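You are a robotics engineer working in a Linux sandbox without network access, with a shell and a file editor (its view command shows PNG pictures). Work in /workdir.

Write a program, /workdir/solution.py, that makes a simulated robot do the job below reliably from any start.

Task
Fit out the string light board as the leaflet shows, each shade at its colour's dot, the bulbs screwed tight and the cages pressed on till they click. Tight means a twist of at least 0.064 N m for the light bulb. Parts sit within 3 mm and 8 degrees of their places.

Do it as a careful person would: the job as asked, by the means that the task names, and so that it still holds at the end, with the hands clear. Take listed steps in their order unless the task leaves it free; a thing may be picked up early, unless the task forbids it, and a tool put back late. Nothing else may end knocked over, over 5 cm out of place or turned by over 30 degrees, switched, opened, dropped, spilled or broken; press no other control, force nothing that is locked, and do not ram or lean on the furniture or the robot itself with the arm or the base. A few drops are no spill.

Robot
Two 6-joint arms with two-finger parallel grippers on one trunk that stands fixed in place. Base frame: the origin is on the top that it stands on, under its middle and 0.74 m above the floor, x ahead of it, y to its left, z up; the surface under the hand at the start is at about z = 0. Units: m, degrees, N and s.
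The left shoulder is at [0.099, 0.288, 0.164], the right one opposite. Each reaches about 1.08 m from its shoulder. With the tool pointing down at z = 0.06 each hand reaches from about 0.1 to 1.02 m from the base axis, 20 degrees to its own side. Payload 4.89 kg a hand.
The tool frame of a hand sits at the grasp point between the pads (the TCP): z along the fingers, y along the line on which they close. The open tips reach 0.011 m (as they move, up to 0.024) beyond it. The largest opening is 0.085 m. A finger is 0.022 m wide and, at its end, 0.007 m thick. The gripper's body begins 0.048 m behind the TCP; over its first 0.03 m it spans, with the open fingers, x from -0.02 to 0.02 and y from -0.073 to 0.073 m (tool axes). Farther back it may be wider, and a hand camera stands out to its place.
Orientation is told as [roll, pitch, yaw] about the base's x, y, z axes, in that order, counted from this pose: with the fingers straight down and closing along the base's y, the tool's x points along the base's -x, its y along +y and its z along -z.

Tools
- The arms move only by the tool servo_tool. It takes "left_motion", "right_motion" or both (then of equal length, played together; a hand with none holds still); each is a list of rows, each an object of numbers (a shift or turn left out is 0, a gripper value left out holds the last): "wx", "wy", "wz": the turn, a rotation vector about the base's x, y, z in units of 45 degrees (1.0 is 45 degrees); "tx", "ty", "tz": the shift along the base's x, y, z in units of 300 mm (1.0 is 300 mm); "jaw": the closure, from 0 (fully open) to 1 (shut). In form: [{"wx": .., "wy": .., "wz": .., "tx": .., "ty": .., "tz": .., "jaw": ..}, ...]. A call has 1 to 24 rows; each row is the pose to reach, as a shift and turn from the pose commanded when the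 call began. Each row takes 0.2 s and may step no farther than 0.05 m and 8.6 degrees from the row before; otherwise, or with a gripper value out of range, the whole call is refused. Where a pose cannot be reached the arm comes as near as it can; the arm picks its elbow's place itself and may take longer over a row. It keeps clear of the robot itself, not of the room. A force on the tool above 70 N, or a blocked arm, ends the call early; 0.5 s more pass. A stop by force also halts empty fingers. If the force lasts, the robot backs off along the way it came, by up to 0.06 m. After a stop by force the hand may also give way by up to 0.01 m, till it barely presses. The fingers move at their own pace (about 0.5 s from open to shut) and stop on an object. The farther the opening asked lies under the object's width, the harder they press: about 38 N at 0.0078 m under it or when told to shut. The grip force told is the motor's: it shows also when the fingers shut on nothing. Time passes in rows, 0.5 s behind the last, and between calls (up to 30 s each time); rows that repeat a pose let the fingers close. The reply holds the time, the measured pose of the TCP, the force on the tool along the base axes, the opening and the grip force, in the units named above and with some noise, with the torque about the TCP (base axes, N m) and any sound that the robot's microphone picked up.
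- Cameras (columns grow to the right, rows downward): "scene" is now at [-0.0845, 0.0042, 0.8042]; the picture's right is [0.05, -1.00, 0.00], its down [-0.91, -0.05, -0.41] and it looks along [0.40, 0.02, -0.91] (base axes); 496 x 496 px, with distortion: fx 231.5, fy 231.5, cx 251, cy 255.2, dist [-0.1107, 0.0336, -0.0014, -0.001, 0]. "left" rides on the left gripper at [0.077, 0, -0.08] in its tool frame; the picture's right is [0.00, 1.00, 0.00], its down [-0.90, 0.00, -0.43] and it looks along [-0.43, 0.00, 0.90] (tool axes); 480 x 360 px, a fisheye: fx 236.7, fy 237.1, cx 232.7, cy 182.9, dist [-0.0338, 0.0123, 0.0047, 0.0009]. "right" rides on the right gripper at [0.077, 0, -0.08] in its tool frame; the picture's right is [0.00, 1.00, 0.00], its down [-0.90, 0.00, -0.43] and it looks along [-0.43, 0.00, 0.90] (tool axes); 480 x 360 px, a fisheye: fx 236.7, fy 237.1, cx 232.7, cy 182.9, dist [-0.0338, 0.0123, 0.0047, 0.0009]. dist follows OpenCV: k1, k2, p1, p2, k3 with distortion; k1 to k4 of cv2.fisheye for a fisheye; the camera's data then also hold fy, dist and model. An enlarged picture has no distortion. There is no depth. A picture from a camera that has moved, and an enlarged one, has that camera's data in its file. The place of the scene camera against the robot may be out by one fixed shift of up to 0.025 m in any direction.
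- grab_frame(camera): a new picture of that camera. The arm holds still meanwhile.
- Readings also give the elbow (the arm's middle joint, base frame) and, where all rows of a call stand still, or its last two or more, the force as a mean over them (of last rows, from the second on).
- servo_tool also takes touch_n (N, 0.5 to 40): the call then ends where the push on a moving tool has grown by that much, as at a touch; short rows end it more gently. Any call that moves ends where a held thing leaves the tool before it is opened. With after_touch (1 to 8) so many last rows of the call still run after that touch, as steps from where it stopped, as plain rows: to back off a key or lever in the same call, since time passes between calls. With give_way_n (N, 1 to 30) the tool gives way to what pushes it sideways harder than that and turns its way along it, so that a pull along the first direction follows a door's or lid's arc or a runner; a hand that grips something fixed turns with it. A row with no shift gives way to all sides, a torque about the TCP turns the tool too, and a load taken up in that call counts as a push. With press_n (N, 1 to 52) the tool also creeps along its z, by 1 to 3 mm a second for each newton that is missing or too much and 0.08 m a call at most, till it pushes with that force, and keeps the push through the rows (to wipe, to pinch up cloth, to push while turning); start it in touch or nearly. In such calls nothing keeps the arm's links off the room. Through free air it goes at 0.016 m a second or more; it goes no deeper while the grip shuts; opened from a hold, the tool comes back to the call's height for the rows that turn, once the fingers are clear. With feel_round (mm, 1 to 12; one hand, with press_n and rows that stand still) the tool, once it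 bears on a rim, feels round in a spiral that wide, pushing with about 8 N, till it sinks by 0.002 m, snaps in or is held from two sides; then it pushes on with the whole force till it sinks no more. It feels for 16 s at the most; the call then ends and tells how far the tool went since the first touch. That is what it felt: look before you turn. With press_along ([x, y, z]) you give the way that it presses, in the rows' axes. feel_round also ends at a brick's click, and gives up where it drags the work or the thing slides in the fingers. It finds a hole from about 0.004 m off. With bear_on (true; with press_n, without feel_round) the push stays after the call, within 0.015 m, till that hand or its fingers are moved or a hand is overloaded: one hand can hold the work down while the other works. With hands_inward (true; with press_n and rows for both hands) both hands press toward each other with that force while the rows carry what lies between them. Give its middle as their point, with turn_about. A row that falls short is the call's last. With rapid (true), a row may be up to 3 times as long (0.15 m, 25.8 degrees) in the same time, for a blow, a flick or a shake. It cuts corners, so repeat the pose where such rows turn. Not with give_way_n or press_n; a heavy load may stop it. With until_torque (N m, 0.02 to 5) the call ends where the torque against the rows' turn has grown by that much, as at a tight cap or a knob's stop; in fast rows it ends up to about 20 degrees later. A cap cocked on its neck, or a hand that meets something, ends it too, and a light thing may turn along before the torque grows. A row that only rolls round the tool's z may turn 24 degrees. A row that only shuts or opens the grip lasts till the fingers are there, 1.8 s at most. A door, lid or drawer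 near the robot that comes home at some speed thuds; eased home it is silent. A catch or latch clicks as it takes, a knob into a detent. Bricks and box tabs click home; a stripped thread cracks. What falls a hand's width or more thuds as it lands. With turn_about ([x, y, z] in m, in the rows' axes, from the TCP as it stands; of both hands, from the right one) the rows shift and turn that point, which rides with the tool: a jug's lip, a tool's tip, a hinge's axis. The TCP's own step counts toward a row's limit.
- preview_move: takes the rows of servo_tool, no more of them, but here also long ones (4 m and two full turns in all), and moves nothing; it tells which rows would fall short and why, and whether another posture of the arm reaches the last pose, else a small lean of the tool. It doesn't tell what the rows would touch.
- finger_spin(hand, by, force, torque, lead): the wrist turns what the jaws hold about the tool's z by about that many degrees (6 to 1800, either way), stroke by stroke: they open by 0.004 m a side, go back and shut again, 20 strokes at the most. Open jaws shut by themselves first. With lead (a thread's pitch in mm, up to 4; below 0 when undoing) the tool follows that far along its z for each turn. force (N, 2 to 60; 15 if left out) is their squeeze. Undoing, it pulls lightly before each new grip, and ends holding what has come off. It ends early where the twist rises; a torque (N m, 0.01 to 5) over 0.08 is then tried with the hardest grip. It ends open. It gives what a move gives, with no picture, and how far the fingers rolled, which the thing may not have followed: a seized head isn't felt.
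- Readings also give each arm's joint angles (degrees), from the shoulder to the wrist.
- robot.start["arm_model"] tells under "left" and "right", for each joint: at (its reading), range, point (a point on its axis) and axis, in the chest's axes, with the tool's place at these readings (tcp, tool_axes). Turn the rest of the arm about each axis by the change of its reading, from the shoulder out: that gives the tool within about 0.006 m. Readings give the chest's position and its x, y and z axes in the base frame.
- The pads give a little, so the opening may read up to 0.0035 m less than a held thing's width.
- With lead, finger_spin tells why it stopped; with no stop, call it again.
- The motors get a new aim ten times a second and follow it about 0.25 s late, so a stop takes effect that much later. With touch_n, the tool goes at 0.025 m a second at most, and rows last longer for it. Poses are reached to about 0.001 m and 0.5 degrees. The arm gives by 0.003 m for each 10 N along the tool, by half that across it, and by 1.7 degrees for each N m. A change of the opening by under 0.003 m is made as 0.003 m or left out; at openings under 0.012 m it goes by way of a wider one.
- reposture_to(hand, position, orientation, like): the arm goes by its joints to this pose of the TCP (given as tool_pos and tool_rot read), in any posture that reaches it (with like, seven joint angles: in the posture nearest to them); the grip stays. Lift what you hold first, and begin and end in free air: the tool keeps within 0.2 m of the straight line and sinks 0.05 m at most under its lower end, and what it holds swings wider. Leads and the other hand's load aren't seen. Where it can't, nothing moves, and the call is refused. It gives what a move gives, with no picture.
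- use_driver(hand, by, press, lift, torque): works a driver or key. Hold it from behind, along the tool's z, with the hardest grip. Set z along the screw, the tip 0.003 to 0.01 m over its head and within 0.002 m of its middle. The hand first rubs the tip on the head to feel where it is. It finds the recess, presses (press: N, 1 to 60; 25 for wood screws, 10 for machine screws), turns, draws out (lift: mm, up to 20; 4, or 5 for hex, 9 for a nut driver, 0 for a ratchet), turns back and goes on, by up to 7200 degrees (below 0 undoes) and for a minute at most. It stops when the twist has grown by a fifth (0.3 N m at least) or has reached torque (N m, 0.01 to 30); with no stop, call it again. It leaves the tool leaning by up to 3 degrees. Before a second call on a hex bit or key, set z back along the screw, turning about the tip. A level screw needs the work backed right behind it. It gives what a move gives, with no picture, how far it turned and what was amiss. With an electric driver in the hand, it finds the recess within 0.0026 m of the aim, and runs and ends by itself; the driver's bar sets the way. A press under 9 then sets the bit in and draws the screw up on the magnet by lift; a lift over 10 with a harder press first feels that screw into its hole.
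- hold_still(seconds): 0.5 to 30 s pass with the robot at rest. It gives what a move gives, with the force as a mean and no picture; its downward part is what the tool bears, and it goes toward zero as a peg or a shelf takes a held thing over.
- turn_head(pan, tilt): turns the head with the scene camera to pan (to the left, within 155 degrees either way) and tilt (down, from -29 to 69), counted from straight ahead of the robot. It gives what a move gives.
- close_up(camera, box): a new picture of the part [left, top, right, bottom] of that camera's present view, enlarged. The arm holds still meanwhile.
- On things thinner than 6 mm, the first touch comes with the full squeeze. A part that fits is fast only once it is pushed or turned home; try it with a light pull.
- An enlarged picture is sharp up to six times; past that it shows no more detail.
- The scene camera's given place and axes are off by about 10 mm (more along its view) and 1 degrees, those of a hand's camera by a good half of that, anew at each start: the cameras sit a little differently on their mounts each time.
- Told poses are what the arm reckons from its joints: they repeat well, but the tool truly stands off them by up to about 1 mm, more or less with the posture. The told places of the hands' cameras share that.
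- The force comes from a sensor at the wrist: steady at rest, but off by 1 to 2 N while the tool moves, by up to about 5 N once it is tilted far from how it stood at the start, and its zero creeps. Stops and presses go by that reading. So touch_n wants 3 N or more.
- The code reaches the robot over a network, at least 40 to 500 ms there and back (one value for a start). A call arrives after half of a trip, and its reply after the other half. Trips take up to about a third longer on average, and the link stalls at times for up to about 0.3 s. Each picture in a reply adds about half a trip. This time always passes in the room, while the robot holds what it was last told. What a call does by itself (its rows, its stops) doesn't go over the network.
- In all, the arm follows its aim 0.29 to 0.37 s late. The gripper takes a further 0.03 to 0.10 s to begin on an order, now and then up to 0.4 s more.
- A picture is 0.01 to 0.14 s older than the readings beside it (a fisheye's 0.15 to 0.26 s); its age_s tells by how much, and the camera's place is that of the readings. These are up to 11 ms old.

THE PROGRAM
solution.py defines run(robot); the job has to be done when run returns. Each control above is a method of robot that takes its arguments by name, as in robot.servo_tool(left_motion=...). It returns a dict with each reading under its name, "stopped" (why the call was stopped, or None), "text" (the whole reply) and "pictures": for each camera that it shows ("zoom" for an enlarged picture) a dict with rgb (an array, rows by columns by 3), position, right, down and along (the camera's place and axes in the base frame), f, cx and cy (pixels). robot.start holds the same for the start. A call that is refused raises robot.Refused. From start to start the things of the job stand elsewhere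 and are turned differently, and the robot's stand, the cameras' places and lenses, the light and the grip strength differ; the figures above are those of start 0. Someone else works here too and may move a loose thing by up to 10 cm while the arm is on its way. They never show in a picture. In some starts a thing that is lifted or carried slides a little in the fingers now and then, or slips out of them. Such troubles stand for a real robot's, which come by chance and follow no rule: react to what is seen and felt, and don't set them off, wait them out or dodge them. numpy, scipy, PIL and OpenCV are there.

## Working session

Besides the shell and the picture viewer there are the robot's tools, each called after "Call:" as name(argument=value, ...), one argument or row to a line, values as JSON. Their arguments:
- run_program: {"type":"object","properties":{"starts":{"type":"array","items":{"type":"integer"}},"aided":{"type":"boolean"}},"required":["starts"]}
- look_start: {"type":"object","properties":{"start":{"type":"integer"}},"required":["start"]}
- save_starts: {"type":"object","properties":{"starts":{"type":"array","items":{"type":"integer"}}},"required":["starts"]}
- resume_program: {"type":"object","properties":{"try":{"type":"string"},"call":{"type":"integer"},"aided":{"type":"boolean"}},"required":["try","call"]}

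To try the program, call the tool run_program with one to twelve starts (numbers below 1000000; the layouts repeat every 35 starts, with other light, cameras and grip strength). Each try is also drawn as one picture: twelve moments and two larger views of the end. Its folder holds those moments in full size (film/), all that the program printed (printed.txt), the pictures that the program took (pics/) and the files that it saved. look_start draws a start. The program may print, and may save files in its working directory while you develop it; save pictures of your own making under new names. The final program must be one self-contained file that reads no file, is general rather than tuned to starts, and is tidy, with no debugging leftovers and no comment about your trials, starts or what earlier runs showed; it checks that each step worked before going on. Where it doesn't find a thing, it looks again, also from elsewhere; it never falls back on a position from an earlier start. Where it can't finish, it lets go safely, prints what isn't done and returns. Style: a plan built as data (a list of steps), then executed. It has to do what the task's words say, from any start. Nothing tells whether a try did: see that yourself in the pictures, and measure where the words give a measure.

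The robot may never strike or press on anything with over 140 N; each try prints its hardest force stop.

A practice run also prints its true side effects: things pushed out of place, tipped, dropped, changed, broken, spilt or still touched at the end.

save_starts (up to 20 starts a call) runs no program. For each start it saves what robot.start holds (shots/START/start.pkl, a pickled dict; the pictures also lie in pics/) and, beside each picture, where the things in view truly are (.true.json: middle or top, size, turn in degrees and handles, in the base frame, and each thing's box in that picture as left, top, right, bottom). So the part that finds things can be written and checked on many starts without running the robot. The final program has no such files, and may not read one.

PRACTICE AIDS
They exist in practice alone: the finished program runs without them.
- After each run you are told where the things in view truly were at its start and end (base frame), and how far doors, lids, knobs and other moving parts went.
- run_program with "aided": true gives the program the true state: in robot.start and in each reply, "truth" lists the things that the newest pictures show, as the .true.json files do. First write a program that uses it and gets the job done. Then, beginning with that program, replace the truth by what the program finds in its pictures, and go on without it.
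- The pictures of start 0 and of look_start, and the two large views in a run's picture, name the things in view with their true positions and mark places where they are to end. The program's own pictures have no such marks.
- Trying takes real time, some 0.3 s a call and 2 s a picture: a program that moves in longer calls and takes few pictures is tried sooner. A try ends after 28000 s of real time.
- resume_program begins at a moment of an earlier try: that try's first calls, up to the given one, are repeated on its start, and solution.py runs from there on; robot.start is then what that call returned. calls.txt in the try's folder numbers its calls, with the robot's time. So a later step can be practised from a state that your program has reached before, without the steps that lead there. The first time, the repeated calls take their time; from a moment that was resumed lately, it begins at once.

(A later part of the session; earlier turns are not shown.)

```bash
cd /workdir && cat src/g_job.py
```

```text
# ---------------------------------------------------------------- the work

# Where the left hand looks from; the right one does the same, mirrored.
SURVEY = [hand_pose(*view) for view in (
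    ((0.32, 0.60, 0.32), 0, 25), ((0.42, 0.42, 0.34), 0, 15), ((0.52, 0.26, 0.36), 0, 15),
    ((0.42, 0.12, 0.34), 0, 15), ((0.28, 0.12, 0.28), 0, 25), ((0.33, 0.33, 0.28), 0, 30))]
FURTHER_SURVEY = [hand_pose(*view) for view in (
    ((0.48, 0.50, 0.32), 0, 0), ((0.38, 0.22, 0.24), -60, 20), ((0.36, 0.0, 0.24), -60, 20),
    ((0.20, 0.0, 0.24), -90, 20), ((0.20, -0.2, 0.28), -90, 0), ((0.24, 0.68, 0.28), 90, 20))]
CALIBRATION = [hand_pose((0, 0, 0.25)), shift(0, 0, 0.14) @ turn(x=25) @ hand_pose((0, 0, 0)),
               hand_pose((-0.04, 0, 0.14), 0, -25)] + [hand_pose((-0.07, 0.04, 0.15), yaw) for yaw in (60, 0, -60, -120, -170)]

THREAD_LEAD = 0.003
FIRST_TURN = 150      # degrees by which a bulb is started in its thread
STROKE = 320          # degrees that the wrist turns with one grip
BINDING_TURN = 110    # degrees before its end from where a bulb is turned gently
TIGHT_TWIST = 0.10    # N m, well over the 0.064 asked for
ATTEMPTS = 8

Step = namedtuple("Step", "action shape socket")


class Job:
    """The steps of the work. Each raises Setback if it didn't work, and can then be run again."""

    def __init__(self, robot):
        self.rig, self.bench = Rig(robot), Bench()
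        self.hand = self.rig.hands[0]    # the hand at work
        self.calibrated = set()
        self.begun = set()               # the steps for which a part has been brought to the board

    def move(self, hand, goal, opening=None):
        self.rig.travel(hand, goal, self.bench.solids(), opening)

    def make_way(self, hand, goal=None):
        """Has the other hand parked, and so that this one can get to the goal."""
        other, solids = self.rig.other(hand), self.bench.solids()
        for park in sorted(map(other.arm.sided, PARKS), key=lambda park: not near(park, other.aim, 0.01, 5)):
            if self.rig.route(other, park, solids) is not None and (
                    goal is None or self.rig.route(hand, goal, solids, other_pose=park) is not None):
                return self.move(other, park)
        raise Setback(f"the {other.name} arm can't make way")

    # ------------------------------------------------ looking

    def look_from(self, hand, poses):
        """Whole views from those of the poses that the hand can get to."""
        self.make_way(hand)
        self.hand, views = hand, []
        for pose in poses:
            if self.rig.route(hand, pose, self.bench.solids(), gripper_balls(FULL_OPENING)) is not None:
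                self.move(hand, pose, FULL_OPENING)
                views.append(self.rig.picture(hand))
        return views

    def look_round(self, poses):
        hands = (self.hand, self.rig.other(self.hand))
        return [view for hand in hands for view in self.look_from(hand, map(hand.arm.sided, poses))]

    def survey(self):
        """Finds everything on the table afresh; looks from other places too if something is missing."""
        bench = self.bench
        views = self.look_round(SURVEY)
        try:
            bench.find_fixtures(views)
        except Setback:
            bench.find_fixtures(self.look_round(FURTHER_SURVEY))
        for hand in (self.hand, self.rig.other(self.hand)):
            if hand not in self.calibrated:
                self.calibrate(hand)
        bench.find_loose(views, anyhow=False)
        if bench.not_there[1:] or any(map(bench.missing, STOCK)):
            bench.find_loose(views + self.look_round(FURTHER_SURVEY), anyhow=True)

    def calibrate(self, hand):
        board = self.bench.board
        views = self.look_from(hand, [board @ hand.arm.sided(pose) for pose in CALIBRATION])
        agreed = 0
        if len(views) > 5:
            board, _ = calibrate(views, [match([view], BOARD_BLOTS[1:], [board], 0.016, (0.06, 0.18), 0.0015)[0][1]
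                                         for view in views])
            board, agreed = calibrate(views, [board] * len(views))
        if agreed < 0.55:
            hand.camera.correction = np.eye(4)
            raise Setback(f"the {hand.name} camera's views of the dots don't agree")
        self.bench.board = board
        self.calibrated.add(hand)

    def sight_part(self, hand, part):
        """A close look at a loose part and its neighbours."""
        reach = (part.shape.size + 0.02) * np.concatenate([np.eye(3), -np.eye(3)])
        view = self.rig.picture(hand, part.pose[:3, 3] + reach)
        pose = locate(view, part.shape, part.pose)
        if pose is None:
            self.bench.not_there.append(part)
            self.bench.stale = True
            raise Setback(f"the {part.shape.kind} is not where it was seen")
        part.pose = pose
        for other in self.bench.loose:
            if other is not part and near(other.pose, pose, 0.1, np.inf):
                seen, support = fit([view], other.shape.outline, other.pose, (0.005, 0.005, 0.001, 1, 1, 8))
                other.pose = seen if support > 1.3 * other.shape.plain else other.pose

    def sight_socket(self, hand, socket, points):
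        """A close-up of the points and the dots round a socket, from which the board's pose is renewed."""
        bench, middle = self.bench, np.clip(socket, 1, 3)
        dots = carry(bench.board, box_corners((DOT_X - 0.012,), SOCKET_Y[[middle - 1, middle + 1]] + (0.012, -0.012), (DOT_Z,)))
        view = self.rig.picture(hand, np.concatenate([dots, points]))
        board, support = fit_board([view], bench.board)
        if support < 0.45:
            self.move(hand, bench.board @ hand_pose((0, 0, 0.26)))
            whole = self.rig.picture(hand)
            bench.find_board([whole])
            bench.board = fit_board([whole], bench.board)[0]
            raise Setback("the board is not where it was seen")
        bench.board = board
        return view

    def sight_load(self, hand, view):
        """Renews where the held part is in the fingers: it may have slid down, or else swung between them."""
        shape = LOOK_IN_FINGERS.get(hand.load, hand.load)
        taken, middle, support = hand.pose @ hand.grasp, shift(*hand.grasp[:3, 3]), 0
        if fit_to_place(hand):
            guesses = [shift(z=-slid) @ taken for slid in np.arange(0, 0.45 * shape.half_length + 0.002, 0.003)]
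            pose, support = best_fit([view], shape, guesses, (0.0002, 0.002, 0.003, 1.5, 0.1, 0.1), taken[:3, :3])
        if support < shape.plain and not shape.flat:
            guesses = [hand.pose @ shift(z=slid) @ middle @ turn(y=swung) @ inverse(middle) @ hand.grasp
                       for swung in (0, 12, -12, 24, -24) for slid in (0, 0.005)]
            pose, support = best_fit([view], shape, guesses, (0.002, 0.002, 0.002, 1.5, 8, 1.5), hand.pose[:3, :3])
        if support < shape.plain:
            self.put_down(hand)
            raise Setback("the part is not in the fingers as it was taken")
        hand.grasp = centred(inverse(hand.pose) @ pose)

    def inspect(self, step, height):
        """A close-up of the place over the step's socket where its part is to be."""
        hand, bench, shape = self.hand, self.bench, step.shape
        above = bench.seat(step.socket, SEAT_HEIGHT[shape.kind] + shape.half_length) @ hand_pose((0, 0, 0.05))
        self.make_way(hand, above)
        self.move(hand, above)
        return self.sight_socket(hand, step.socket, carry(bench.seat(step.socket, height), shape.balls[:, :3] * 1.5))

    def sits(self, step, view, height):
        """Whether the view shows the step's part on its socket at this height; its pose too, if it is there at all."""
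        shape, seat = step.shape, self.bench.seat(step.socket, height)
        guesses = [seat @ shift(z=high) @ turn(*tilt) for high in (0, 0.008, 0.016)
                   for tilt in ((0, 0), (0, 30), (0, -30), (25, 0), (-25, 0))]
        pose, support = best_fit([view], shape, guesses, (0.0015, 0.0015, 0.006, 8, 8, 8))
        if support > 0.8 * shape.plain:
            return near(frame(pose[:3, 3], UP if shape.flat else pose[:3, 2], seat[:3, 0]), seat, 0.0033, 9), pose
        around = carry(seat, circle(0.8 * shape.radius, 0.008))[None]
        return False, pose if shape.flat and likeness(shape.colour, view.colours(around)).mean() > 0.25 else None

    def take_stock(self, step):
        """Notes whether the step's part is fitted, lies loose on its socket or isn't there; rights a cocked ring."""
        bench, height = self.bench, SEAT_HEIGHT[step.shape.kind]
        for _ in range(4):
            view = self.inspect(step, height)
            seated, pose = self.sits(step, view, height)
            if seated or pose is None or step.shape is not RING:
                break
            self.seat_ring(step, high_side(view, bench.seat(step.socket, COCKED_HEIGHT)))
        else:
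            raise Setback("the ring hangs on the neck")
        bench.loose = [part for part in bench.loose if bench.socket_under(part) != step.socket]
        if seated:
            bench.fitted[step.shape, step.socket] = height
        elif pose is not None:
            bench.loose.append(Part(step.shape, pose))
        else:
            bench.stale |= bench.missing(step.shape) > 0
        return seated

    # ------------------------------------------------ handling

    def close_on(self, hand, shape, hold, tool):
        """Goes in to a grasp and closes the fingers; lets go again if they don't find the part's width."""
        rig, opening = self.rig, hand.opening
        rig.slide(hand, tool @ shift(z=-min(HOVER, np.linalg.norm(hand.aim[:3, 3] - tool[:3, 3]))))
        if rig.slide(hand, tool, 0.045, touch_n=6):
            if not near(hand.pose, tool, 0.004, 5):
                tips = carry(hand.pose, box_corners((0,), (opening / 2 + 0.004, -opening / 2 - 0.004), (tip_reach(opening),)))
                self.bench.clutter += [Solid(shift(*tip), (0, 0, 0.001), 0.002) for tip in tips]
                raise Setback("the fingers met something on the way in")
            rig.slide(hand, hand.aim @ shift(z=tip_reach(opening) - tip_reach(hold.closed) - 0.0015))
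        rig.grip(hand, hold.closed)
        found = hand.squeeze < 12 if shape is RING else -0.005 < hand.width - hold.width < 0.003
        if not (hand.holds() and found):
            rig.grip(hand, opening)
            raise Setback(f"the fingers didn't find the {shape.kind}")

    def fetch(self, step):
        """Takes a loose part for the step and lifts it: the one that lies on its socket, if any does."""
        rig, bench, shape = self.rig, self.bench, step.shape
        if bench.stale or not bench.loose_parts(shape):
            self.survey()
        parts = bench.loose_parts(shape)
        if not parts:
            raise Setback(f"no {shape.kind} is to be seen")
        pick = choose_pick(rig, bench, [part for part in parts if bench.socket_under(part) == step.socket] or parts, rig.hands)
        hand = self.hand = pick.hand
        for _ in range(4):
            self.move(rig.other(hand), pick.park)
            self.move(hand, pick.tool @ shift(z=-HOVER), pick.opening)
            self.sight_part(hand, pick.part)
            pick = choose_pick(rig, bench, [pick.part], [hand])
            if near(hand.aim, pick.tool @ shift(z=-HOVER), 0.012, 16) and near(rig.other(hand).aim, pick.park, 0.01, 5):
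                break
        else:
            raise Setback(f"the {shape.kind} seems to lie differently at each look")
        if pick.gap < -0.007:
            raise Setback(f"no room for the fingers round the {shape.kind}")
        rig.follow(hand, [hand.aim], pick.opening)
        self.close_on(hand, shape, pick.hold, pick.tool)
        hand.load, hand.grasp = shape, centred(inverse(hand.pose) @ pick.part.pose)
        rig.slide(hand, hand.aim @ shift(z=-0.045), 0.015)
        bench.loose.remove(pick.part)
        if shape is RING and pick.part.pose[2, 3] > RING.half_length + 0.001:
            self.put_down(hand)
            raise Setback("the ring has to be taken from where it lies flat")

    def hand_over(self):
        """Passes the part to the other hand, which takes it from the top; stops short if it has shifted meanwhile."""
        rig, giver, taker = self.rig, self.hand, self.rig.other(self.hand)
        shape, hold = giver.load, HOLDS[giver.load.kind][0]
        self.make_way(giver)
        offer, take = choose_offer(rig, self.bench, giver, hold.width + 0.018)
        self.move(giver, offer)
        self.sight_load(giver, rig.picture(giver, carry(giver.pose @ giver.grasp, shape.balls[:, :3] * 1.6)))
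        part = giver.pose @ giver.grasp
        tool = frame(part[:3, 3], part[:3, 2], -take[:3, 0]) @ inverse(hold.grasp)
        if near(tool, take, 0.007, 8):
            rig.travel(taker, tool @ shift(z=-HOVER), self.bench.solids() + [shape.solid(part)], hold.width + 0.018)
            self.close_on(taker, shape, hold, tool)
            taker.load, taker.grasp, self.hand = shape, centred(inverse(taker.pose) @ part), taker
            self.let_go(giver, 0.06)

    def let_go(self, hand, back=0.03):
        hand.load = None
        self.rig.grip(hand, min(hand.width + 0.014, FULL_OPENING))
        self.rig.slide(hand, hand.aim @ shift(z=-back), 0.02)

    def put_down(self, hand):
        """Sets what the hand may hold on a free spot of the table."""
        rig, bench = self.rig, self.bench
        if hand.holds():
            self.make_way(hand)
            tool = choose_spot(rig, bench, hand)
            self.move(hand, shift(z=0.04) @ tool)
            rig.slide(hand, tool, 0.045, touch_n=4)
            bench.loose.append(Part(hand.load, hand.pose @ hand.grasp))
        else:
            bench.stale = True
        self.let_go(hand)

    def over_socket(self, step, height):
        """The pose of the hand that holds its part upright over the socket at this height."""
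        grasp = self.hand.grasp
        return self.bench.seat(step.socket, height) @ inverse(frame(grasp[:3, 3], grasp[:3, 2], (-1, 0, 0)))

    # ------------------------------------------------ the steps

    def put_on(self, step):
        """Puts a part on its socket; a bulb is also started in its thread."""
        rig, shape = self.rig, step.shape
        if self.hand.load is None:
            if step in self.begun and self.take_stock(step):
                return
            self.fetch(step)
        self.begun.add(step)
        self.line_up(step)
        hand, rig.heard = self.hand, ""
        if shape is not RING:    # squashed by the fingers, a ring fits over the neck only as they open
            self.lower(hand, step)
        hand.load = None
        if shape is BULB:
            self.start_thread(hand, step)
        self.let_go(hand)
        if not self.take_stock(step):
            raise Setback(f"the {shape.kind} doesn't sit on its socket")

    def line_up(self, step):
        """Brings the held part upright over its socket, just clear of it, by what the camera shows of both."""
        shape = step.shape
        entry = ENTRY_HEIGHT[shape.kind] + shape.half_length
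        for _ in range(6):
            if not fit_to_place(self.hand):
                self.hand_over()
                continue
            hand, above = self.hand, self.over_socket(step, entry + 0.008)
            self.make_way(hand, above)
            self.move(hand, above)
            points = carry(hand.pose @ hand.grasp, shape.balls[:, :3] * 1.6)
            self.sight_load(hand, self.sight_socket(hand, step.socket, points))
            if fit_to_place(hand) and near(hand.pose, self.over_socket(step, entry + 0.008), 0.005, 4):
                return self.rig.home_in(hand, self.over_socket(step, entry + 0.001))
        raise Setback(f"the {shape.kind} doesn't stay put in the fingers")

    def lower(self, hand, step):
        """Lowers the part till it bears on its seat, feeling round for the way in if it catches."""
        def too_high():
            return (hand.pose @ hand.grasp)[2, 3] > height + 0.003

        height = SEAT_HEIGHT[step.shape.kind]
        if not self.rig.slide(hand, self.over_socket(step, height - 0.007), 0.045, touch_n=4):
            raise Setback(f"the {step.shape.kind} met no seat")
        if too_high():
            self.rig.feel_round(hand)
        if too_high():
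            raise Setback(f"the {step.shape.kind} caught on the way down")

    def seat_ring(self, step, high):
        """Levels a ring that hangs on the neck with its high side at this heading, then presses it down."""
        rig, hand, seat = self.rig, self.hand, self.bench.seat(step.socket, 0)
        facing = 1 if abs(high) < 90 else -1
        yaw = (high + 90) % 180 - 90

        def edge_at(out):
            """The shut fingers lean to the high side, with their low edge just over the neck, so far out."""
            edge = seat[:3, 3] + out * heading(high) + (ENTRY_HEIGHT["ring"] + 0.002) * UP
            return hand_pose(edge, yaw, 25 * facing) @ shift(0.011 * facing, 0, -tip_reach(0))

        def tips_at(height, turned):
            return hand_pose(seat[:3, 3] + (height + tip_reach(0.027)) * UP, (yaw + turned + 90) % 180 - 90)

        self.move(hand, edge_at(-0.004) @ shift(z=-0.025), 0.002)
        rig.home_in(hand, edge_at(-0.004) @ shift(z=-0.014))
        if not rig.slide(hand, edge_at(-0.004), 0.002, touch_n=4):
            rig.slide(hand, edge_at(0.009), 0.001, touch_n=8)
        rig.slide(hand, hand.aim @ shift(z=-0.022))
        for turned in (90, 0, 45, -45):
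            rig.slide(hand, tips_at(0.08, turned), opening=0.027)
            rig.slide(hand, tips_at(0.054, turned), 0.002, touch_n=10)
            stuck = hand.pose[2, 3] > tips_at(0.0555, turned)[2, 3]
            rig.slide(hand, tips_at(0.08, turned), opening=0.05)
            if not stuck:
                return

    def start_thread(self, hand, step):
        """Turns the bulb a first bit about the socket's own axis."""
        axis = self.bench.seat(step.socket, 0)
        angles = np.arange(7.5, min(hand.arm.clockwise_room(hand.aim), FIRST_TURN), 7.5)
        screws = [axis @ turn(z=-angle) @ shift(z=-THREAD_LEAD * angle / 360) @ inverse(axis) for angle in angles]
        self.rig.follow(hand, [screw @ hand.aim for screw in screws], until_torque=0.08)

    def tighten(self, step):
        """Screws a started bulb in, stroke by stroke, till the twist shows it tight."""
        rig, hand, bench, hold, key = self.rig, self.hand, self.bench, HOLDS["bulb"][0], (BULB, step.socket)
        bench.fitted[key] = min(bench.fitted[key], SEAT_HEIGHT["bulb"] - THREAD_LEAD * FIRST_TURN / 360)

        def wound_back():
            tool = bench.seat(step.socket, max(bench.fitted[key], TIGHT_HEIGHT)) @ inverse(hold.grasp)
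            return tool @ turn(z=hand.arm.clockwise_room(tool) - STROKE)

        self.inspect(step, bench.fitted[key])
        self.move(hand, wound_back() @ shift(z=-0.05), hold.width + 0.012)
        slack = rig.mean_twist(hand)
        for _ in range(6):
            self.close_on(hand, BULB, hold, wound_back())
            if self.stroke(hand, key, slack):
                break
            rig.grip(hand, hold.width + 0.012)
            rig.roll(hand, hand.arm.clockwise_room(hand.aim) - STROKE)
        else:
            raise Setback("the bulb turns without getting tight")
        self.let_go(hand)
        if not self.sits(step, self.inspect(step, TIGHT_HEIGHT), TIGHT_HEIGHT)[0]:
            raise Setback("the bulb is tight, but not down in its socket")
        bench.fitted[key] = TIGHT_HEIGHT

    def stroke(self, hand, key, slack):
        """Turns the held bulb till it is tight or the wrist is at its end, gently where it may bind."""
        rig, fitted, binds = self.rig, self.bench.fitted, False
        while (room := hand.arm.clockwise_room(hand.aim)) > 6:
            free = (fitted[key] - TIGHT_HEIGHT) / THREAD_LEAD * 360 - BINDING_TURN
            if binds:
                rig.roll(hand, 4)
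                if hand.twist - slack > TIGHT_TWIST - 0.01 and rig.mean_twist(hand) - slack > TIGHT_TWIST:
                    return True
                binds = hand.twist - slack > 0.025
            else:
                degrees, pace = (min(free, room), 23) if free > 20 else (room, 6)
                binds = rig.roll(hand, degrees, pace, THREAD_LEAD, until_torque=0.06)
            fitted[key] -= THREAD_LEAD * (room - hand.arm.clockwise_room(hand.aim)) / 360
        return False

    def press(self, step):
        """Presses a cage home with the tips of the shut fingers."""
        rig, hand = self.rig, self.hand
        top = self.bench.seat(step.socket, SEAT_HEIGHT["cage"] + CAGE.half_length) @ hand_pose((0, 0, tip_reach(0)))
        for force in (20, 30):
            self.move(hand, top @ shift(z=-0.018), 0.002)
            rig.slide(hand, top @ shift(z=-0.003))
            rig.slide(hand, top @ shift(z=0.016), 0.002, touch_n=force)
            rig.slide(hand, top @ shift(z=-0.018), rest=1)
            if "snap" in rig.heard or "click" in rig.heard:
                return
        raise Setback("the cage didn't click")

    # ------------------------------------------------ running a plan

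    def rise(self):
        for hand in self.rig.hands:
            self.rig.slide(hand, raised(hand.aim, 0.36), 0.045)

    def recover(self, afresh):
        """After a setback: frees the hands that hold nothing and draws them back; afresh also puts a load down."""
        for hand in (self.rig.other(self.hand), self.hand):
            if hand.load is not None and not hand.holds():
                self.bench.stale |= self.bench.missing(hand.load) > 0
                hand.load = None
            if hand.load is None and hand.holds():
                self.rig.grip(hand, min(hand.width + 0.014, FULL_OPENING))
            if hand.aim[2, 3] < 0.24:
                with suppress(Setback):
                    self.rig.slide(hand, hand.aim @ shift(z=-0.05), rest=2)
        if afresh and self.hand.load is not None:
            self.put_down(self.hand)

    def attempt(self, action, *arguments):
        """Runs an action, and again after each setback; tells whether it worked in the end."""
        for count in range(ATTEMPTS):
            try:
                if count:
                    self.recover(afresh=count % 2 == 0)
                action(self, *arguments)
                return True
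            except Setback as setback:
                print(f"{action.__name__}: {setback}")
        return False

    def stand_clear(self):
        if self.hand.load is not None:
            self.put_down(self.hand)
        for hand in (self.hand, self.rig.other(self.hand)):
            self.make_way(hand)


PLAN = (
    [Step(Job.put_on, RING, socket) for socket in range(5)]
    + [Step(Job.put_on, SHADES[colour], socket) for socket, colour in enumerate(COLOURS)]
    + [Step(action, BULB, socket) for socket in range(5) for action in (Job.put_on, Job.tighten)]
    + [Step(action, CAGE, socket) for socket in range(5) for action in (Job.put_on, Job.press)]
)


def run(robot):
    job = Job(robot)
    ready = job.attempt(Job.rise) and job.attempt(Job.survey)
    undone = []
    for step in PLAN:
        if not ready or any(step.socket == earlier.socket for earlier in undone):
            undone.append(step)
        elif not job.attempt(step.action, step):
            undone.append(step)
            job.attempt(Job.stand_clear)
    job.attempt(Job.stand_clear)
    for step in undone:
        print(f"Not done: {step.action.__name__} the {step.shape.kind} at the {COLOURS[step.socket]} dot")
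    if not undone:
        print("The board is fitted out.")
```

```bash
cd /workdir && cat dev/harness.py; cat build.sh; cat exp.sh; cat tools/brief.sh; cat dev/lib.py; cat dev/cases.py; cat /tmp/ed.py
```

```text
# ================= development harness (not part of the program) =================
import pickle as _pk, io as _io, base64 as _b64, time as _tm, os as _os, traceback as _tb
RESUME = None
_LOG = open("log.txt", "w")
_S = dict(n=0, t=0.0, truth=[], pics=0, meta=[], depth=0, job=None, last=None)
_NAMES = {RING: "ring", LOOK_IN_FINGERS[RING]: "heldring", LOOK_IN_FINGERS[BULB]: "heldbulb", BULB: "bulb", CAGE: "cage", **{v: k for k, v in SHADES.items()}}
_os.makedirs("ov", exist_ok=True)
def _f(a, k=1000, d=1): return "(" + ",".join(f"{x*k:.{d}f}" for x in np.ravel(a)) + ")"
def log(*a): print(f"{_S['n']:4d} {_S['t']:6.1f} " + "  " * _S["depth"], *a, file=_LOG, flush=True)
MAX_SETBACKS, MAX_T = 14, 3600
class _Abort(Exception): pass
class _Spy:
    def __init__(s, robot): s.r, s.start, s.Refused = robot, robot.start, robot.Refused
    def __getattr__(s, name):
        f = getattr(s.r, name)
        def g(**kw):
            try: rep = f(**kw)
            except s.Refused as e:
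                log("REFUSED", name, e); raise
            _S["n"] += 1; _S["t"] = rep.get("t", _S["t"])
            if rep.get("pictures"):
                _S["pics"] += 1; _S["truth"] = rep.get("truth") or []
            for h in ("left", "right"):
                rows = kw.get(h + "_motion")
                if rows and name == "servo_tool":
                    o = {k: v for k, v in kw.items() if "motion" not in k}
                    log(f". {h[0].upper()} {len(rows or [])}r", _f(rep[h + "_tool_pos"]), _f(rep[h + "_tool_rot"], 1, 0), f"w{rep[h+'_grip_width']*1e3:.1f} g{rep[h+'_gripper_force']:.1f}",
                        "F" + _f(rep[h + "_wrist_force"], 1), f"Tz{rep[h+'_wrist_torque'][2]:.3f}", o or "", (rep["stopped"] or "")[:70], rep.get("heard") or "")
            if kw.get("feel_round"): log("FEEL", rep["text"][-330:].replace("\n", " | "))
            if name == "hold_still": log(". still", *[f"{h[0]}:Tz{rep[h+'_wrist_torque'][2]:.3f} Fz{rep[h+'_wrist_force'][2]:.1f}" for h in ("left", "right")], rep.get("heard") or "")
            return rep
        return g
def _truth_near(kind, p):
    key = {"ring": "ring", "shade": "shade", "bulb": "bulb", "cage": "cage", "board": "board"}[kind]
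    c = [t for t in _S["truth"] if key in t["name"] and "centre" in t]
    if not c: return ""
    t = min(c, key=lambda t: np.linalg.norm(np.array(t["centre"]) - p))
    return f"err{_f(p - np.array(t['centre']))} tilt{t.get('tilt', 0)} yaw{t.get('yaw', 0)}"
def _overlay(view, pts, tag):
    im = view.picture["rgb"].copy()
    for P, col in pts:
        P = P[view.sees(P)]
        if len(P):
            u, v = project(view.picture, carry(inverse(view.pose), P))
            for a, b in zip(u, v): cv2.circle(im, (int(a * 16), int(b * 16)), 13, col, -1, cv2.LINE_AA, 4)
    cv2.putText(im, f"{_S['n']} {tag}", (4, 18), 0, 0.55, (255, 255, 255), 2); cv2.putText(im, f"{_S['n']} {tag}", (4, 18), 0, 0.55, (0, 0, 0), 1)
    cv2.imwrite(f"ov/{_S['n']:04d}_{tag.split()[0]}.jpg", im[..., ::-1], [1, 85])
def _outl(view, shape, pose): return carry(pose, shape.outline(carry(inverse(pose), view.origin))[0])
def _wrap(cls, name, show=lambda *a, **k: "", after=None):
    if not hasattr(cls, name): return
    f = getattr(cls, name)
    def g(self, *a, **k):
        log(name, show(self, *a, **k)); _S["depth"] += 1; t0 = _tm.process_time()
        try: r = f(self, *a, **k)
        except Setback as e:
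            if not getattr(e, "seen", 0):
                log("SETBACK", e); e.seen = 1; _S["setbacks"] = _S.get("setbacks", 0) + 1
                if _S["setbacks"] > MAX_SETBACKS or _S["t"] > MAX_T: raise _Abort()
            raise
        finally: _S["depth"] -= 1
        if after: after(self, r, *a, **k)
        return r
    g.__name__ = name; setattr(cls, name, g)
_pic = Rig.picture
def _picture(self, hand, points=None):
    v = _pic(self, hand, points); _S["last"] = v
    _S["meta"].append(dict(n=_S["n"], k=_S["pics"], hand=hand.name, tool=v.tool, blockers=v.blockers.astype(np.float32), correction=hand.camera.correction, width=hand.width,
                           truth=_S["truth"], picture={k: x for k, x in v.picture.items() if k != "rgb"}))
    return v
Rig.picture = _picture
_bf = best_fit
def best_fit(views, shape, guesses, *a, **k):
    r = _bf(views, shape, guesses, *a, **k)
    log(f"fit {shape.kind} sup{r[1]:.2f} at{_f(r[0][:3,3])} tilt{angle_between(r[0][:3,2], UP):.1f} moved{_f(r[0][:3,3]-guesses[0][:3,3])}", _truth_near(shape.kind, r[0][:3, 3]))
    _S["meta"][-1].setdefault("fits", []).append((_NAMES[shape], guesses[0], r))
    _overlay(views[0], [(_outl(views[0], shape, r[0]), (0, 255, 255))], f"{shape.kind} {r[1]:.2f}")
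    return r
_fb = fit_board
def fit_board(views, pose, *a, **k):
    r = _fb(views, pose, *a, **k)
    if _S["job"] and len(_S["job"].calibrated) == 2:
        log(f"fit board sup{r[1]:.2f} moved{_f(r[0][:2,3]-pose[:2,3])} {turn_between(pose, r[0])[2]:.2f}deg")
        _S["meta"][-1]["board"] = (pose, r)
    return r
_cal = calibrate
def calibrate(views, boards):
    r = _cal(views, boards); c = views[0].camera.correction
    log(f"cal n{len(views)} agreed{r[1]:.2f} board{_f(r[0][:2,3])} corr{_f(c[:3,3])}{_f(turn_between(np.eye(4), c), 1, 2)}"); return r
_cp = choose_pick
def choose_pick(*a, **k):
    t0 = _tm.process_time(); p = _cp(*a, **k)
    log(f"pick {p.hand.name} part{_f(p.part.pose[:3,3], d=0)} tilt{angle_between(p.tool[:3,2], -UP):.0f} gap{p.gap*1e3:.1f} open{p.opening*1e3:.0f} cost{p.hold.cost} cpu{_tm.process_time()-t0:.1f}"); return p
def _after_survey(self, r, *a, **k):
    b = self.bench
    log("missing", [b.missing(x) for x in STOCK], "clutter", len(b.clutter))
    for p in b.loose: log("  loose", _NAMES[p.shape], _f(p.pose[:3, 3], d=0), f"tilt{angle_between(p.pose[:3,2], UP):.0f}")
def _after_load(self, r, hand, *a, **k): log("grasp", _f(hand.grasp[:3, 3]), _f(hand.grasp[:3, 2], 1, 3))
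_st = lambda self, step, *a, **k: f"{_NAMES[step.shape]} {step.socket}"
_wrap(Job, "survey", after=_after_survey); _wrap(Job, "sight_load", after=_after_load)
for _n in ("calibrate", "fetch", "hand_over", "put_down", "recover", "close_on", "let_go", "stand_clear", "sight_part", "start_thread", "review", "settle", "lower", "line_up", "stroke", "inspect"): _wrap(Job, _n)
_wrap(Job, "seat_ring", lambda self, step, high: f"high {high:.0f}")
_wrap(Rig, "home_in", lambda self, hand, goal: _f(goal[:3, 3]))
_wrap(Job, "sits", _st, lambda self, r, *a, **k: log("->", r[0]))
for _n in {s.action.__name__ for s in PLAN}: _wrap(Job, _n, _st)
PLAN = [s._replace(action=getattr(Job, s.action.__name__)) for s in PLAN]
class _P(_pk.Pickler):
    def persistent_id(s, o):
        if isinstance(o, Shape): return ("shape", _NAMES[o])
        if isinstance(o, _Spy): return ("robot",)
        if isinstance(o, type) and o in (Job, Rig, Hand, Arm, Camera, Bench, Part, Solid, Step): return ("cls", o.__name__)
        if callable(o) and getattr(Job, getattr(o, "__name__", ""), None) is o: return ("act", o.__name__)
        if isinstance(o, np.ndarray) and o.dtype == np.uint8 and o.ndim == 3: return ("img", o.shape)
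class _U(_pk.Unpickler):
    def persistent_load(s, i):
        return ({v: k for k, v in _NAMES.items()}[i[1]] if i[0] == "shape" else _S["spy"] if i[0] == "robot" else globals()[i[1]] if i[0] == "cls"
                else getattr(Job, i[1]) if i[0] == "act" else np.zeros(i[1], np.uint8))
_att = Job.attempt
_STATES = {}
def _attempt(self, action, *a):
    _S["job"] = self
    if a and a[0] in PLAN:
        k = PLAN.index(a[0])
        if RESUME and k < RESUME[0] or k >= STOP_AT or a[0].socket not in ONLY: return True
        if k not in _STATES:
            b = _io.BytesIO(); _P(b).dump(self); _STATES[k] = (_S["n"], b.getvalue())
        log(f"=== step {k}")
    elif RESUME and action.__name__ in ("rise", "survey"): return True
    return _att(self, action, *a)
Job.attempt = _attempt
STOP_AT, ONLY = 99, range(5)
_run = run
def run(robot):
    spy = _S["spy"] = _Spy(robot); t0 = _tm.process_time()
    if RESUME:
        _S["n"] = RESUME[1]; job = _U(_io.BytesIO(_b64.b64decode(RESUME[2]))).load()
        def init(self, robot): self.__dict__.update(job.__dict__)
        Job.__init__ = init
    try: _run(spy)
    except _Abort: print("ABORTED")
    except Exception:
        log(_tb.format_exc()); raise
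    finally:
        _pk.dump(dict(meta=_S["meta"], states=_STATES), open("meta.pkl", "wb"))
        print(f"calls {_S['n']} t {_S['t']:.0f} pics {_S['pics']} cpu {_tm.process_time()-t0:.0f}")
#!/bin/bash
# build.sh [final] | [stop N] | [resume RUN STEP [STOP]]
cd /workdir
cat src/*.py > solution.py
[ "$1" = final ] && exit 0
cat dev/harness.py >> solution.py
[ "$1" = stop ] && echo "STOP_AT = $2" >> solution.py
if [ "$1" = resume ]; then python3 - "$2" "$3" "${4:-99}" <<'P'
import sys,pickle,base64
n,b=pickle.load(open(f'/workdir/runs/{sys.argv[1]}/meta.pkl','rb'))['states'][int(sys.argv[2])]
open('/workdir/solution.py','a').write(f"RESUME = ({sys.argv[2]}, {n}, {base64.b64encode(b)!r})\nSTOP_AT = {sys.argv[3]}\n"); print('call',n)
P
fi
python3 -c "
import os; os.chdir('/tmp'); exec(compile(open('/workdir/solution.py').read(),'s','exec'))"
#!/bin/bash
# exp.sh FILE RUN:STEP ...   embeds the job states of those runs; the one whose camera fits the start is used
cd /workdir
cat src/*.py dev/harness.py > solution.py
f=$1; shift
python3 - "$@" <<'P'
import sys,pickle,base64
S=[]
for a in sys.argv[1:]:
    r,k=a.split(':'); S.append(base64.b64encode(pickle.load(open(f'/workdir/runs/{r}/meta.pkl','rb'))['states'][int(k)][1]))
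open('/workdir/solution.py','a').write(f"EXP_STATES = {S!r}\n")
P
cat dev/exp_run.py $f >> solution.py
python3 -c "
import os; os.chdir('/tmp'); exec(compile(open('/workdir/solution.py').read(),'s','exec'))"
#!/bin/bash
# brief.sh RUN [FROM_STEP] [LINES]
awk -v k="=== step ${2:-0}\$" '$0 ~ k {f=1} f' /workdir/runs/$1/log.txt | grep -E "===|fit (ring|shade|bulb|cage)|SETBACK|seat_ring|FEEL|->|put_down|hand_over|survey|REFUSED" | sed -E 's/^ *([0-9]+) +[0-9.]+ +/\1 /; s/ yaw[-0-9.]+//; s/moved/mv/' | cut -c1-120 | head -${3:-60}
import os; os.environ["OMP_NUM_THREADS"]=os.environ["OPENBLAS_NUM_THREADS"]="1"
import pickle,glob,sys,os
src=''.join(open(f).read() for f in sorted(glob.glob('/workdir/src/*.py')))
exec(compile(src,'sol','exec'))
np.set_printoptions(precision=4,suppress=True,linewidth=170)
def sheet(ims,cols,out='/tmp/m.png',scale=1):
    h=max(i.shape[0] for i in ims); w=max(i.shape[1] for i in ims); rows=-(-len(ims)//cols)
    W=np.zeros((rows*h,cols*w,3),np.uint8)
    for k,i in enumerate(ims):
        if i.dtype!=np.uint8: i=np.clip(i*255,0,255).astype(np.uint8)
        if i.ndim==2: i=np.dstack([i]*3)
        W[k//cols*h:k//cols*h+i.shape[0],k%cols*w:k%cols*w+i.shape[1]]=i
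    if scale!=1: W=cv2.resize(W,None,fx=scale,fy=scale,interpolation=cv2.INTER_AREA if scale<1 else cv2.INTER_CUBIC)
    cv2.imwrite(out,W[...,::-1])
def load_survey(s,run='010'):
    class R: start=pickle.load(open(f'/workdir/shots/{s}/start.pkl','rb'))
    rig=Rig(R); D=pickle.load(open(f'/workdir/runs/{run}_start{s}/data.pkl','rb')); V=[]; T={}
    for h in rig.hands: h.aim=hand_pose((0.4,0.55*h.arm.side,0.36))
    for hn,pose,w,c,tr in D['views']:
        h=rig.hands[hn=='right']; h.pose=pose; h.width=w
        V.append(View(c,h.camera,pose,rig.blockers(h)))
        for t in tr or []: T[(t['name'],tuple(np.round(t['centre'],2)))]=t
    return rig,V,list(T.values())
def draw(view,items,scale=2):
    im=cv2.resize(view.picture['rgb'],None,fx=scale,fy=scale,interpolation=cv2.INTER_CUBIC)
    for pts,col in items:
        u,v=project(view.picture,carry(inverse(view.pose),pts))
        for a,b in zip(u,v):
            if abs(a)<2e3 and abs(b)<2e3: cv2.circle(im,(int((a+0.5)*scale*16-8),int((b+0.5)*scale*16-8)),12,col,-1,cv2.LINE_AA,4)
    return im
def outl(view,shape,pose):
    p=carry(pose,shape.outline(carry(inverse(pose),view.origin))[0]); return p[view.sees(p)]
def load_log(run,s):
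    class R: start=pickle.load(open(f'/workdir/shots/{s}/start.pkl','rb'))
    rig=Rig(R); out=[]
    for i,(t,r) in enumerate(pickle.load(open(f'/workdir/runs/{run}_start{s}/log.pkl','rb'))):
        if 'left_tool_pos' in r:
            rig.read(r)
            for h in rig.hands: h.aim=h.pose
        for k,c in (r.get('pictures') or {}).items():
            if k=='scene': continue
            h=min(rig.hands,key=lambda h:np.linalg.norm((h.pose@h.camera.mount)[:3,3]-c['position']))
            v=View(c,h.camera,h.pose,rig.blockers(h)); v.hand=h; v.index=i; v.truth=r.get('truth'); v.kind=k; v.width=h.width; out.append(v)
    return rig,out
def calibrated(rig,s):
    _,V=load_log('006',s); boards={}
    for h in rig.hands:
        W=[v for v in V if v.hand.name==h.name and v.kind!='zoom'][-12:]
        sc,B=find_flat([W[8],W[11]],BOARD_BLOTS,(0.16,0.27))
        P,ag=calibrate(W,[match([v],BOARD_BLOTS[1:],[B],0.016,(0.06,0.18),0.0015)[0][1] for v in W]); P,ag=calibrate(W,[P]*len(W))
        h.camera.correction=W[0].camera.correction; boards[h.name]=P
    return boards
def tpose(t):
    return frame(t['centre'],UP)
NAMES={RING:'ring',LOOK_IN_FINGERS[RING]:'heldring',LOOK_IN_FINGERS[BULB]:'heldbulb',BULB:'bulb',CAGE:'cage',**{v:k for k,v in SHADES.items()}}; BYNAME={v:k for k,v in NAMES.items()}
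def load_meta(run):
    M=pickle.load(open(f'/workdir/runs/{run}/meta.pkl','rb'))['meta']
    files=[f for f in sorted(glob.glob(f'/workdir/runs/{run}/pics/*.png'),key=lambda f:int(os.path.basename(f).split('_')[0])) if not os.path.basename(f).startswith('000_')]
    files=files[len(files)-len(M):] if len(files)>=len(M) else None
    for m,f in zip(M,files): m['file']=f
    for h in ('left','right'):
        g=[]
        for m in [m for m in M if m['hand']==h and m['picture'].get('model')=='fisheye'][1:4]: m['greys']=g; view_of(m)
        for m in M:
            if m['hand']==h: m['greys']=g or [(155,155,155)]
    return M
def view_of(m):
    cam=Camera.__new__(Camera); cam.correction=m['correction']; cam.greys=m['greys']
    return View(dict(m['picture'],rgb=cv2.imread(m['file'])[...,::-1].copy()),cam,m['tool'],m['blockers'].astype(float))
def truth_near(m,kind,p):
    c=[t for t in m['truth'] if kind in t['name']]
    return min(c,key=lambda t:np.linalg.norm(np.array(t['centre'])-p)) if c else None
import re
def cases(runs, ctx):
    """(run, meta, log lines after) for pictures whose first fit happens under the context name"""
    out=[]
    for run in runs:
        L=open(f'/workdir/runs/{run}/log.txt').read().split('\n'); M={m['n']:m for m in load_meta(run)}
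        stack={}; seen=set()
        for l in L:
            if len(l)<14: continue
            mm=re.match(r' *(\d+) +[\d.]+ ( *)(.*)',l)
            if not mm: continue
            n,d,t=int(mm[1]),len(mm[2])//2,mm[3]
            if t.startswith('fit ') and not t.startswith('fit board'):
                path=[stack.get(k,'') for k in range(d)]
                if path and path[-1].split()[0]==ctx and n not in seen and n in M:
                    seen.add(n); M[n]['run']=run; M[n]['path']=path; out.append(M[n])
            elif re.match(r'[a-z_]+ ',t+' ') : stack[d]=t
    return out
R22=[f'022_start{s}' for s in range(12)]
R25=[f'025_start{s}' for s in (12,13,14,15,16,17,18,19,35,37,41,44)]
import re
def sub(p,a,b,n=1):
    s=open('/workdir/'+p).read(); assert s.count(a)>=1,(p,a); assert n==0 or s.count(a)==n,(p,a,s.count(a)); open('/workdir/'+p,'w').write(s.replace(a,b))
def between(p,a,b,new):
    s=open('/workdir/'+p).read(); i=s.index(a); j=s.index(b,i); open('/workdir/'+p,'w').write(s[:i]+new+s[j:])
```

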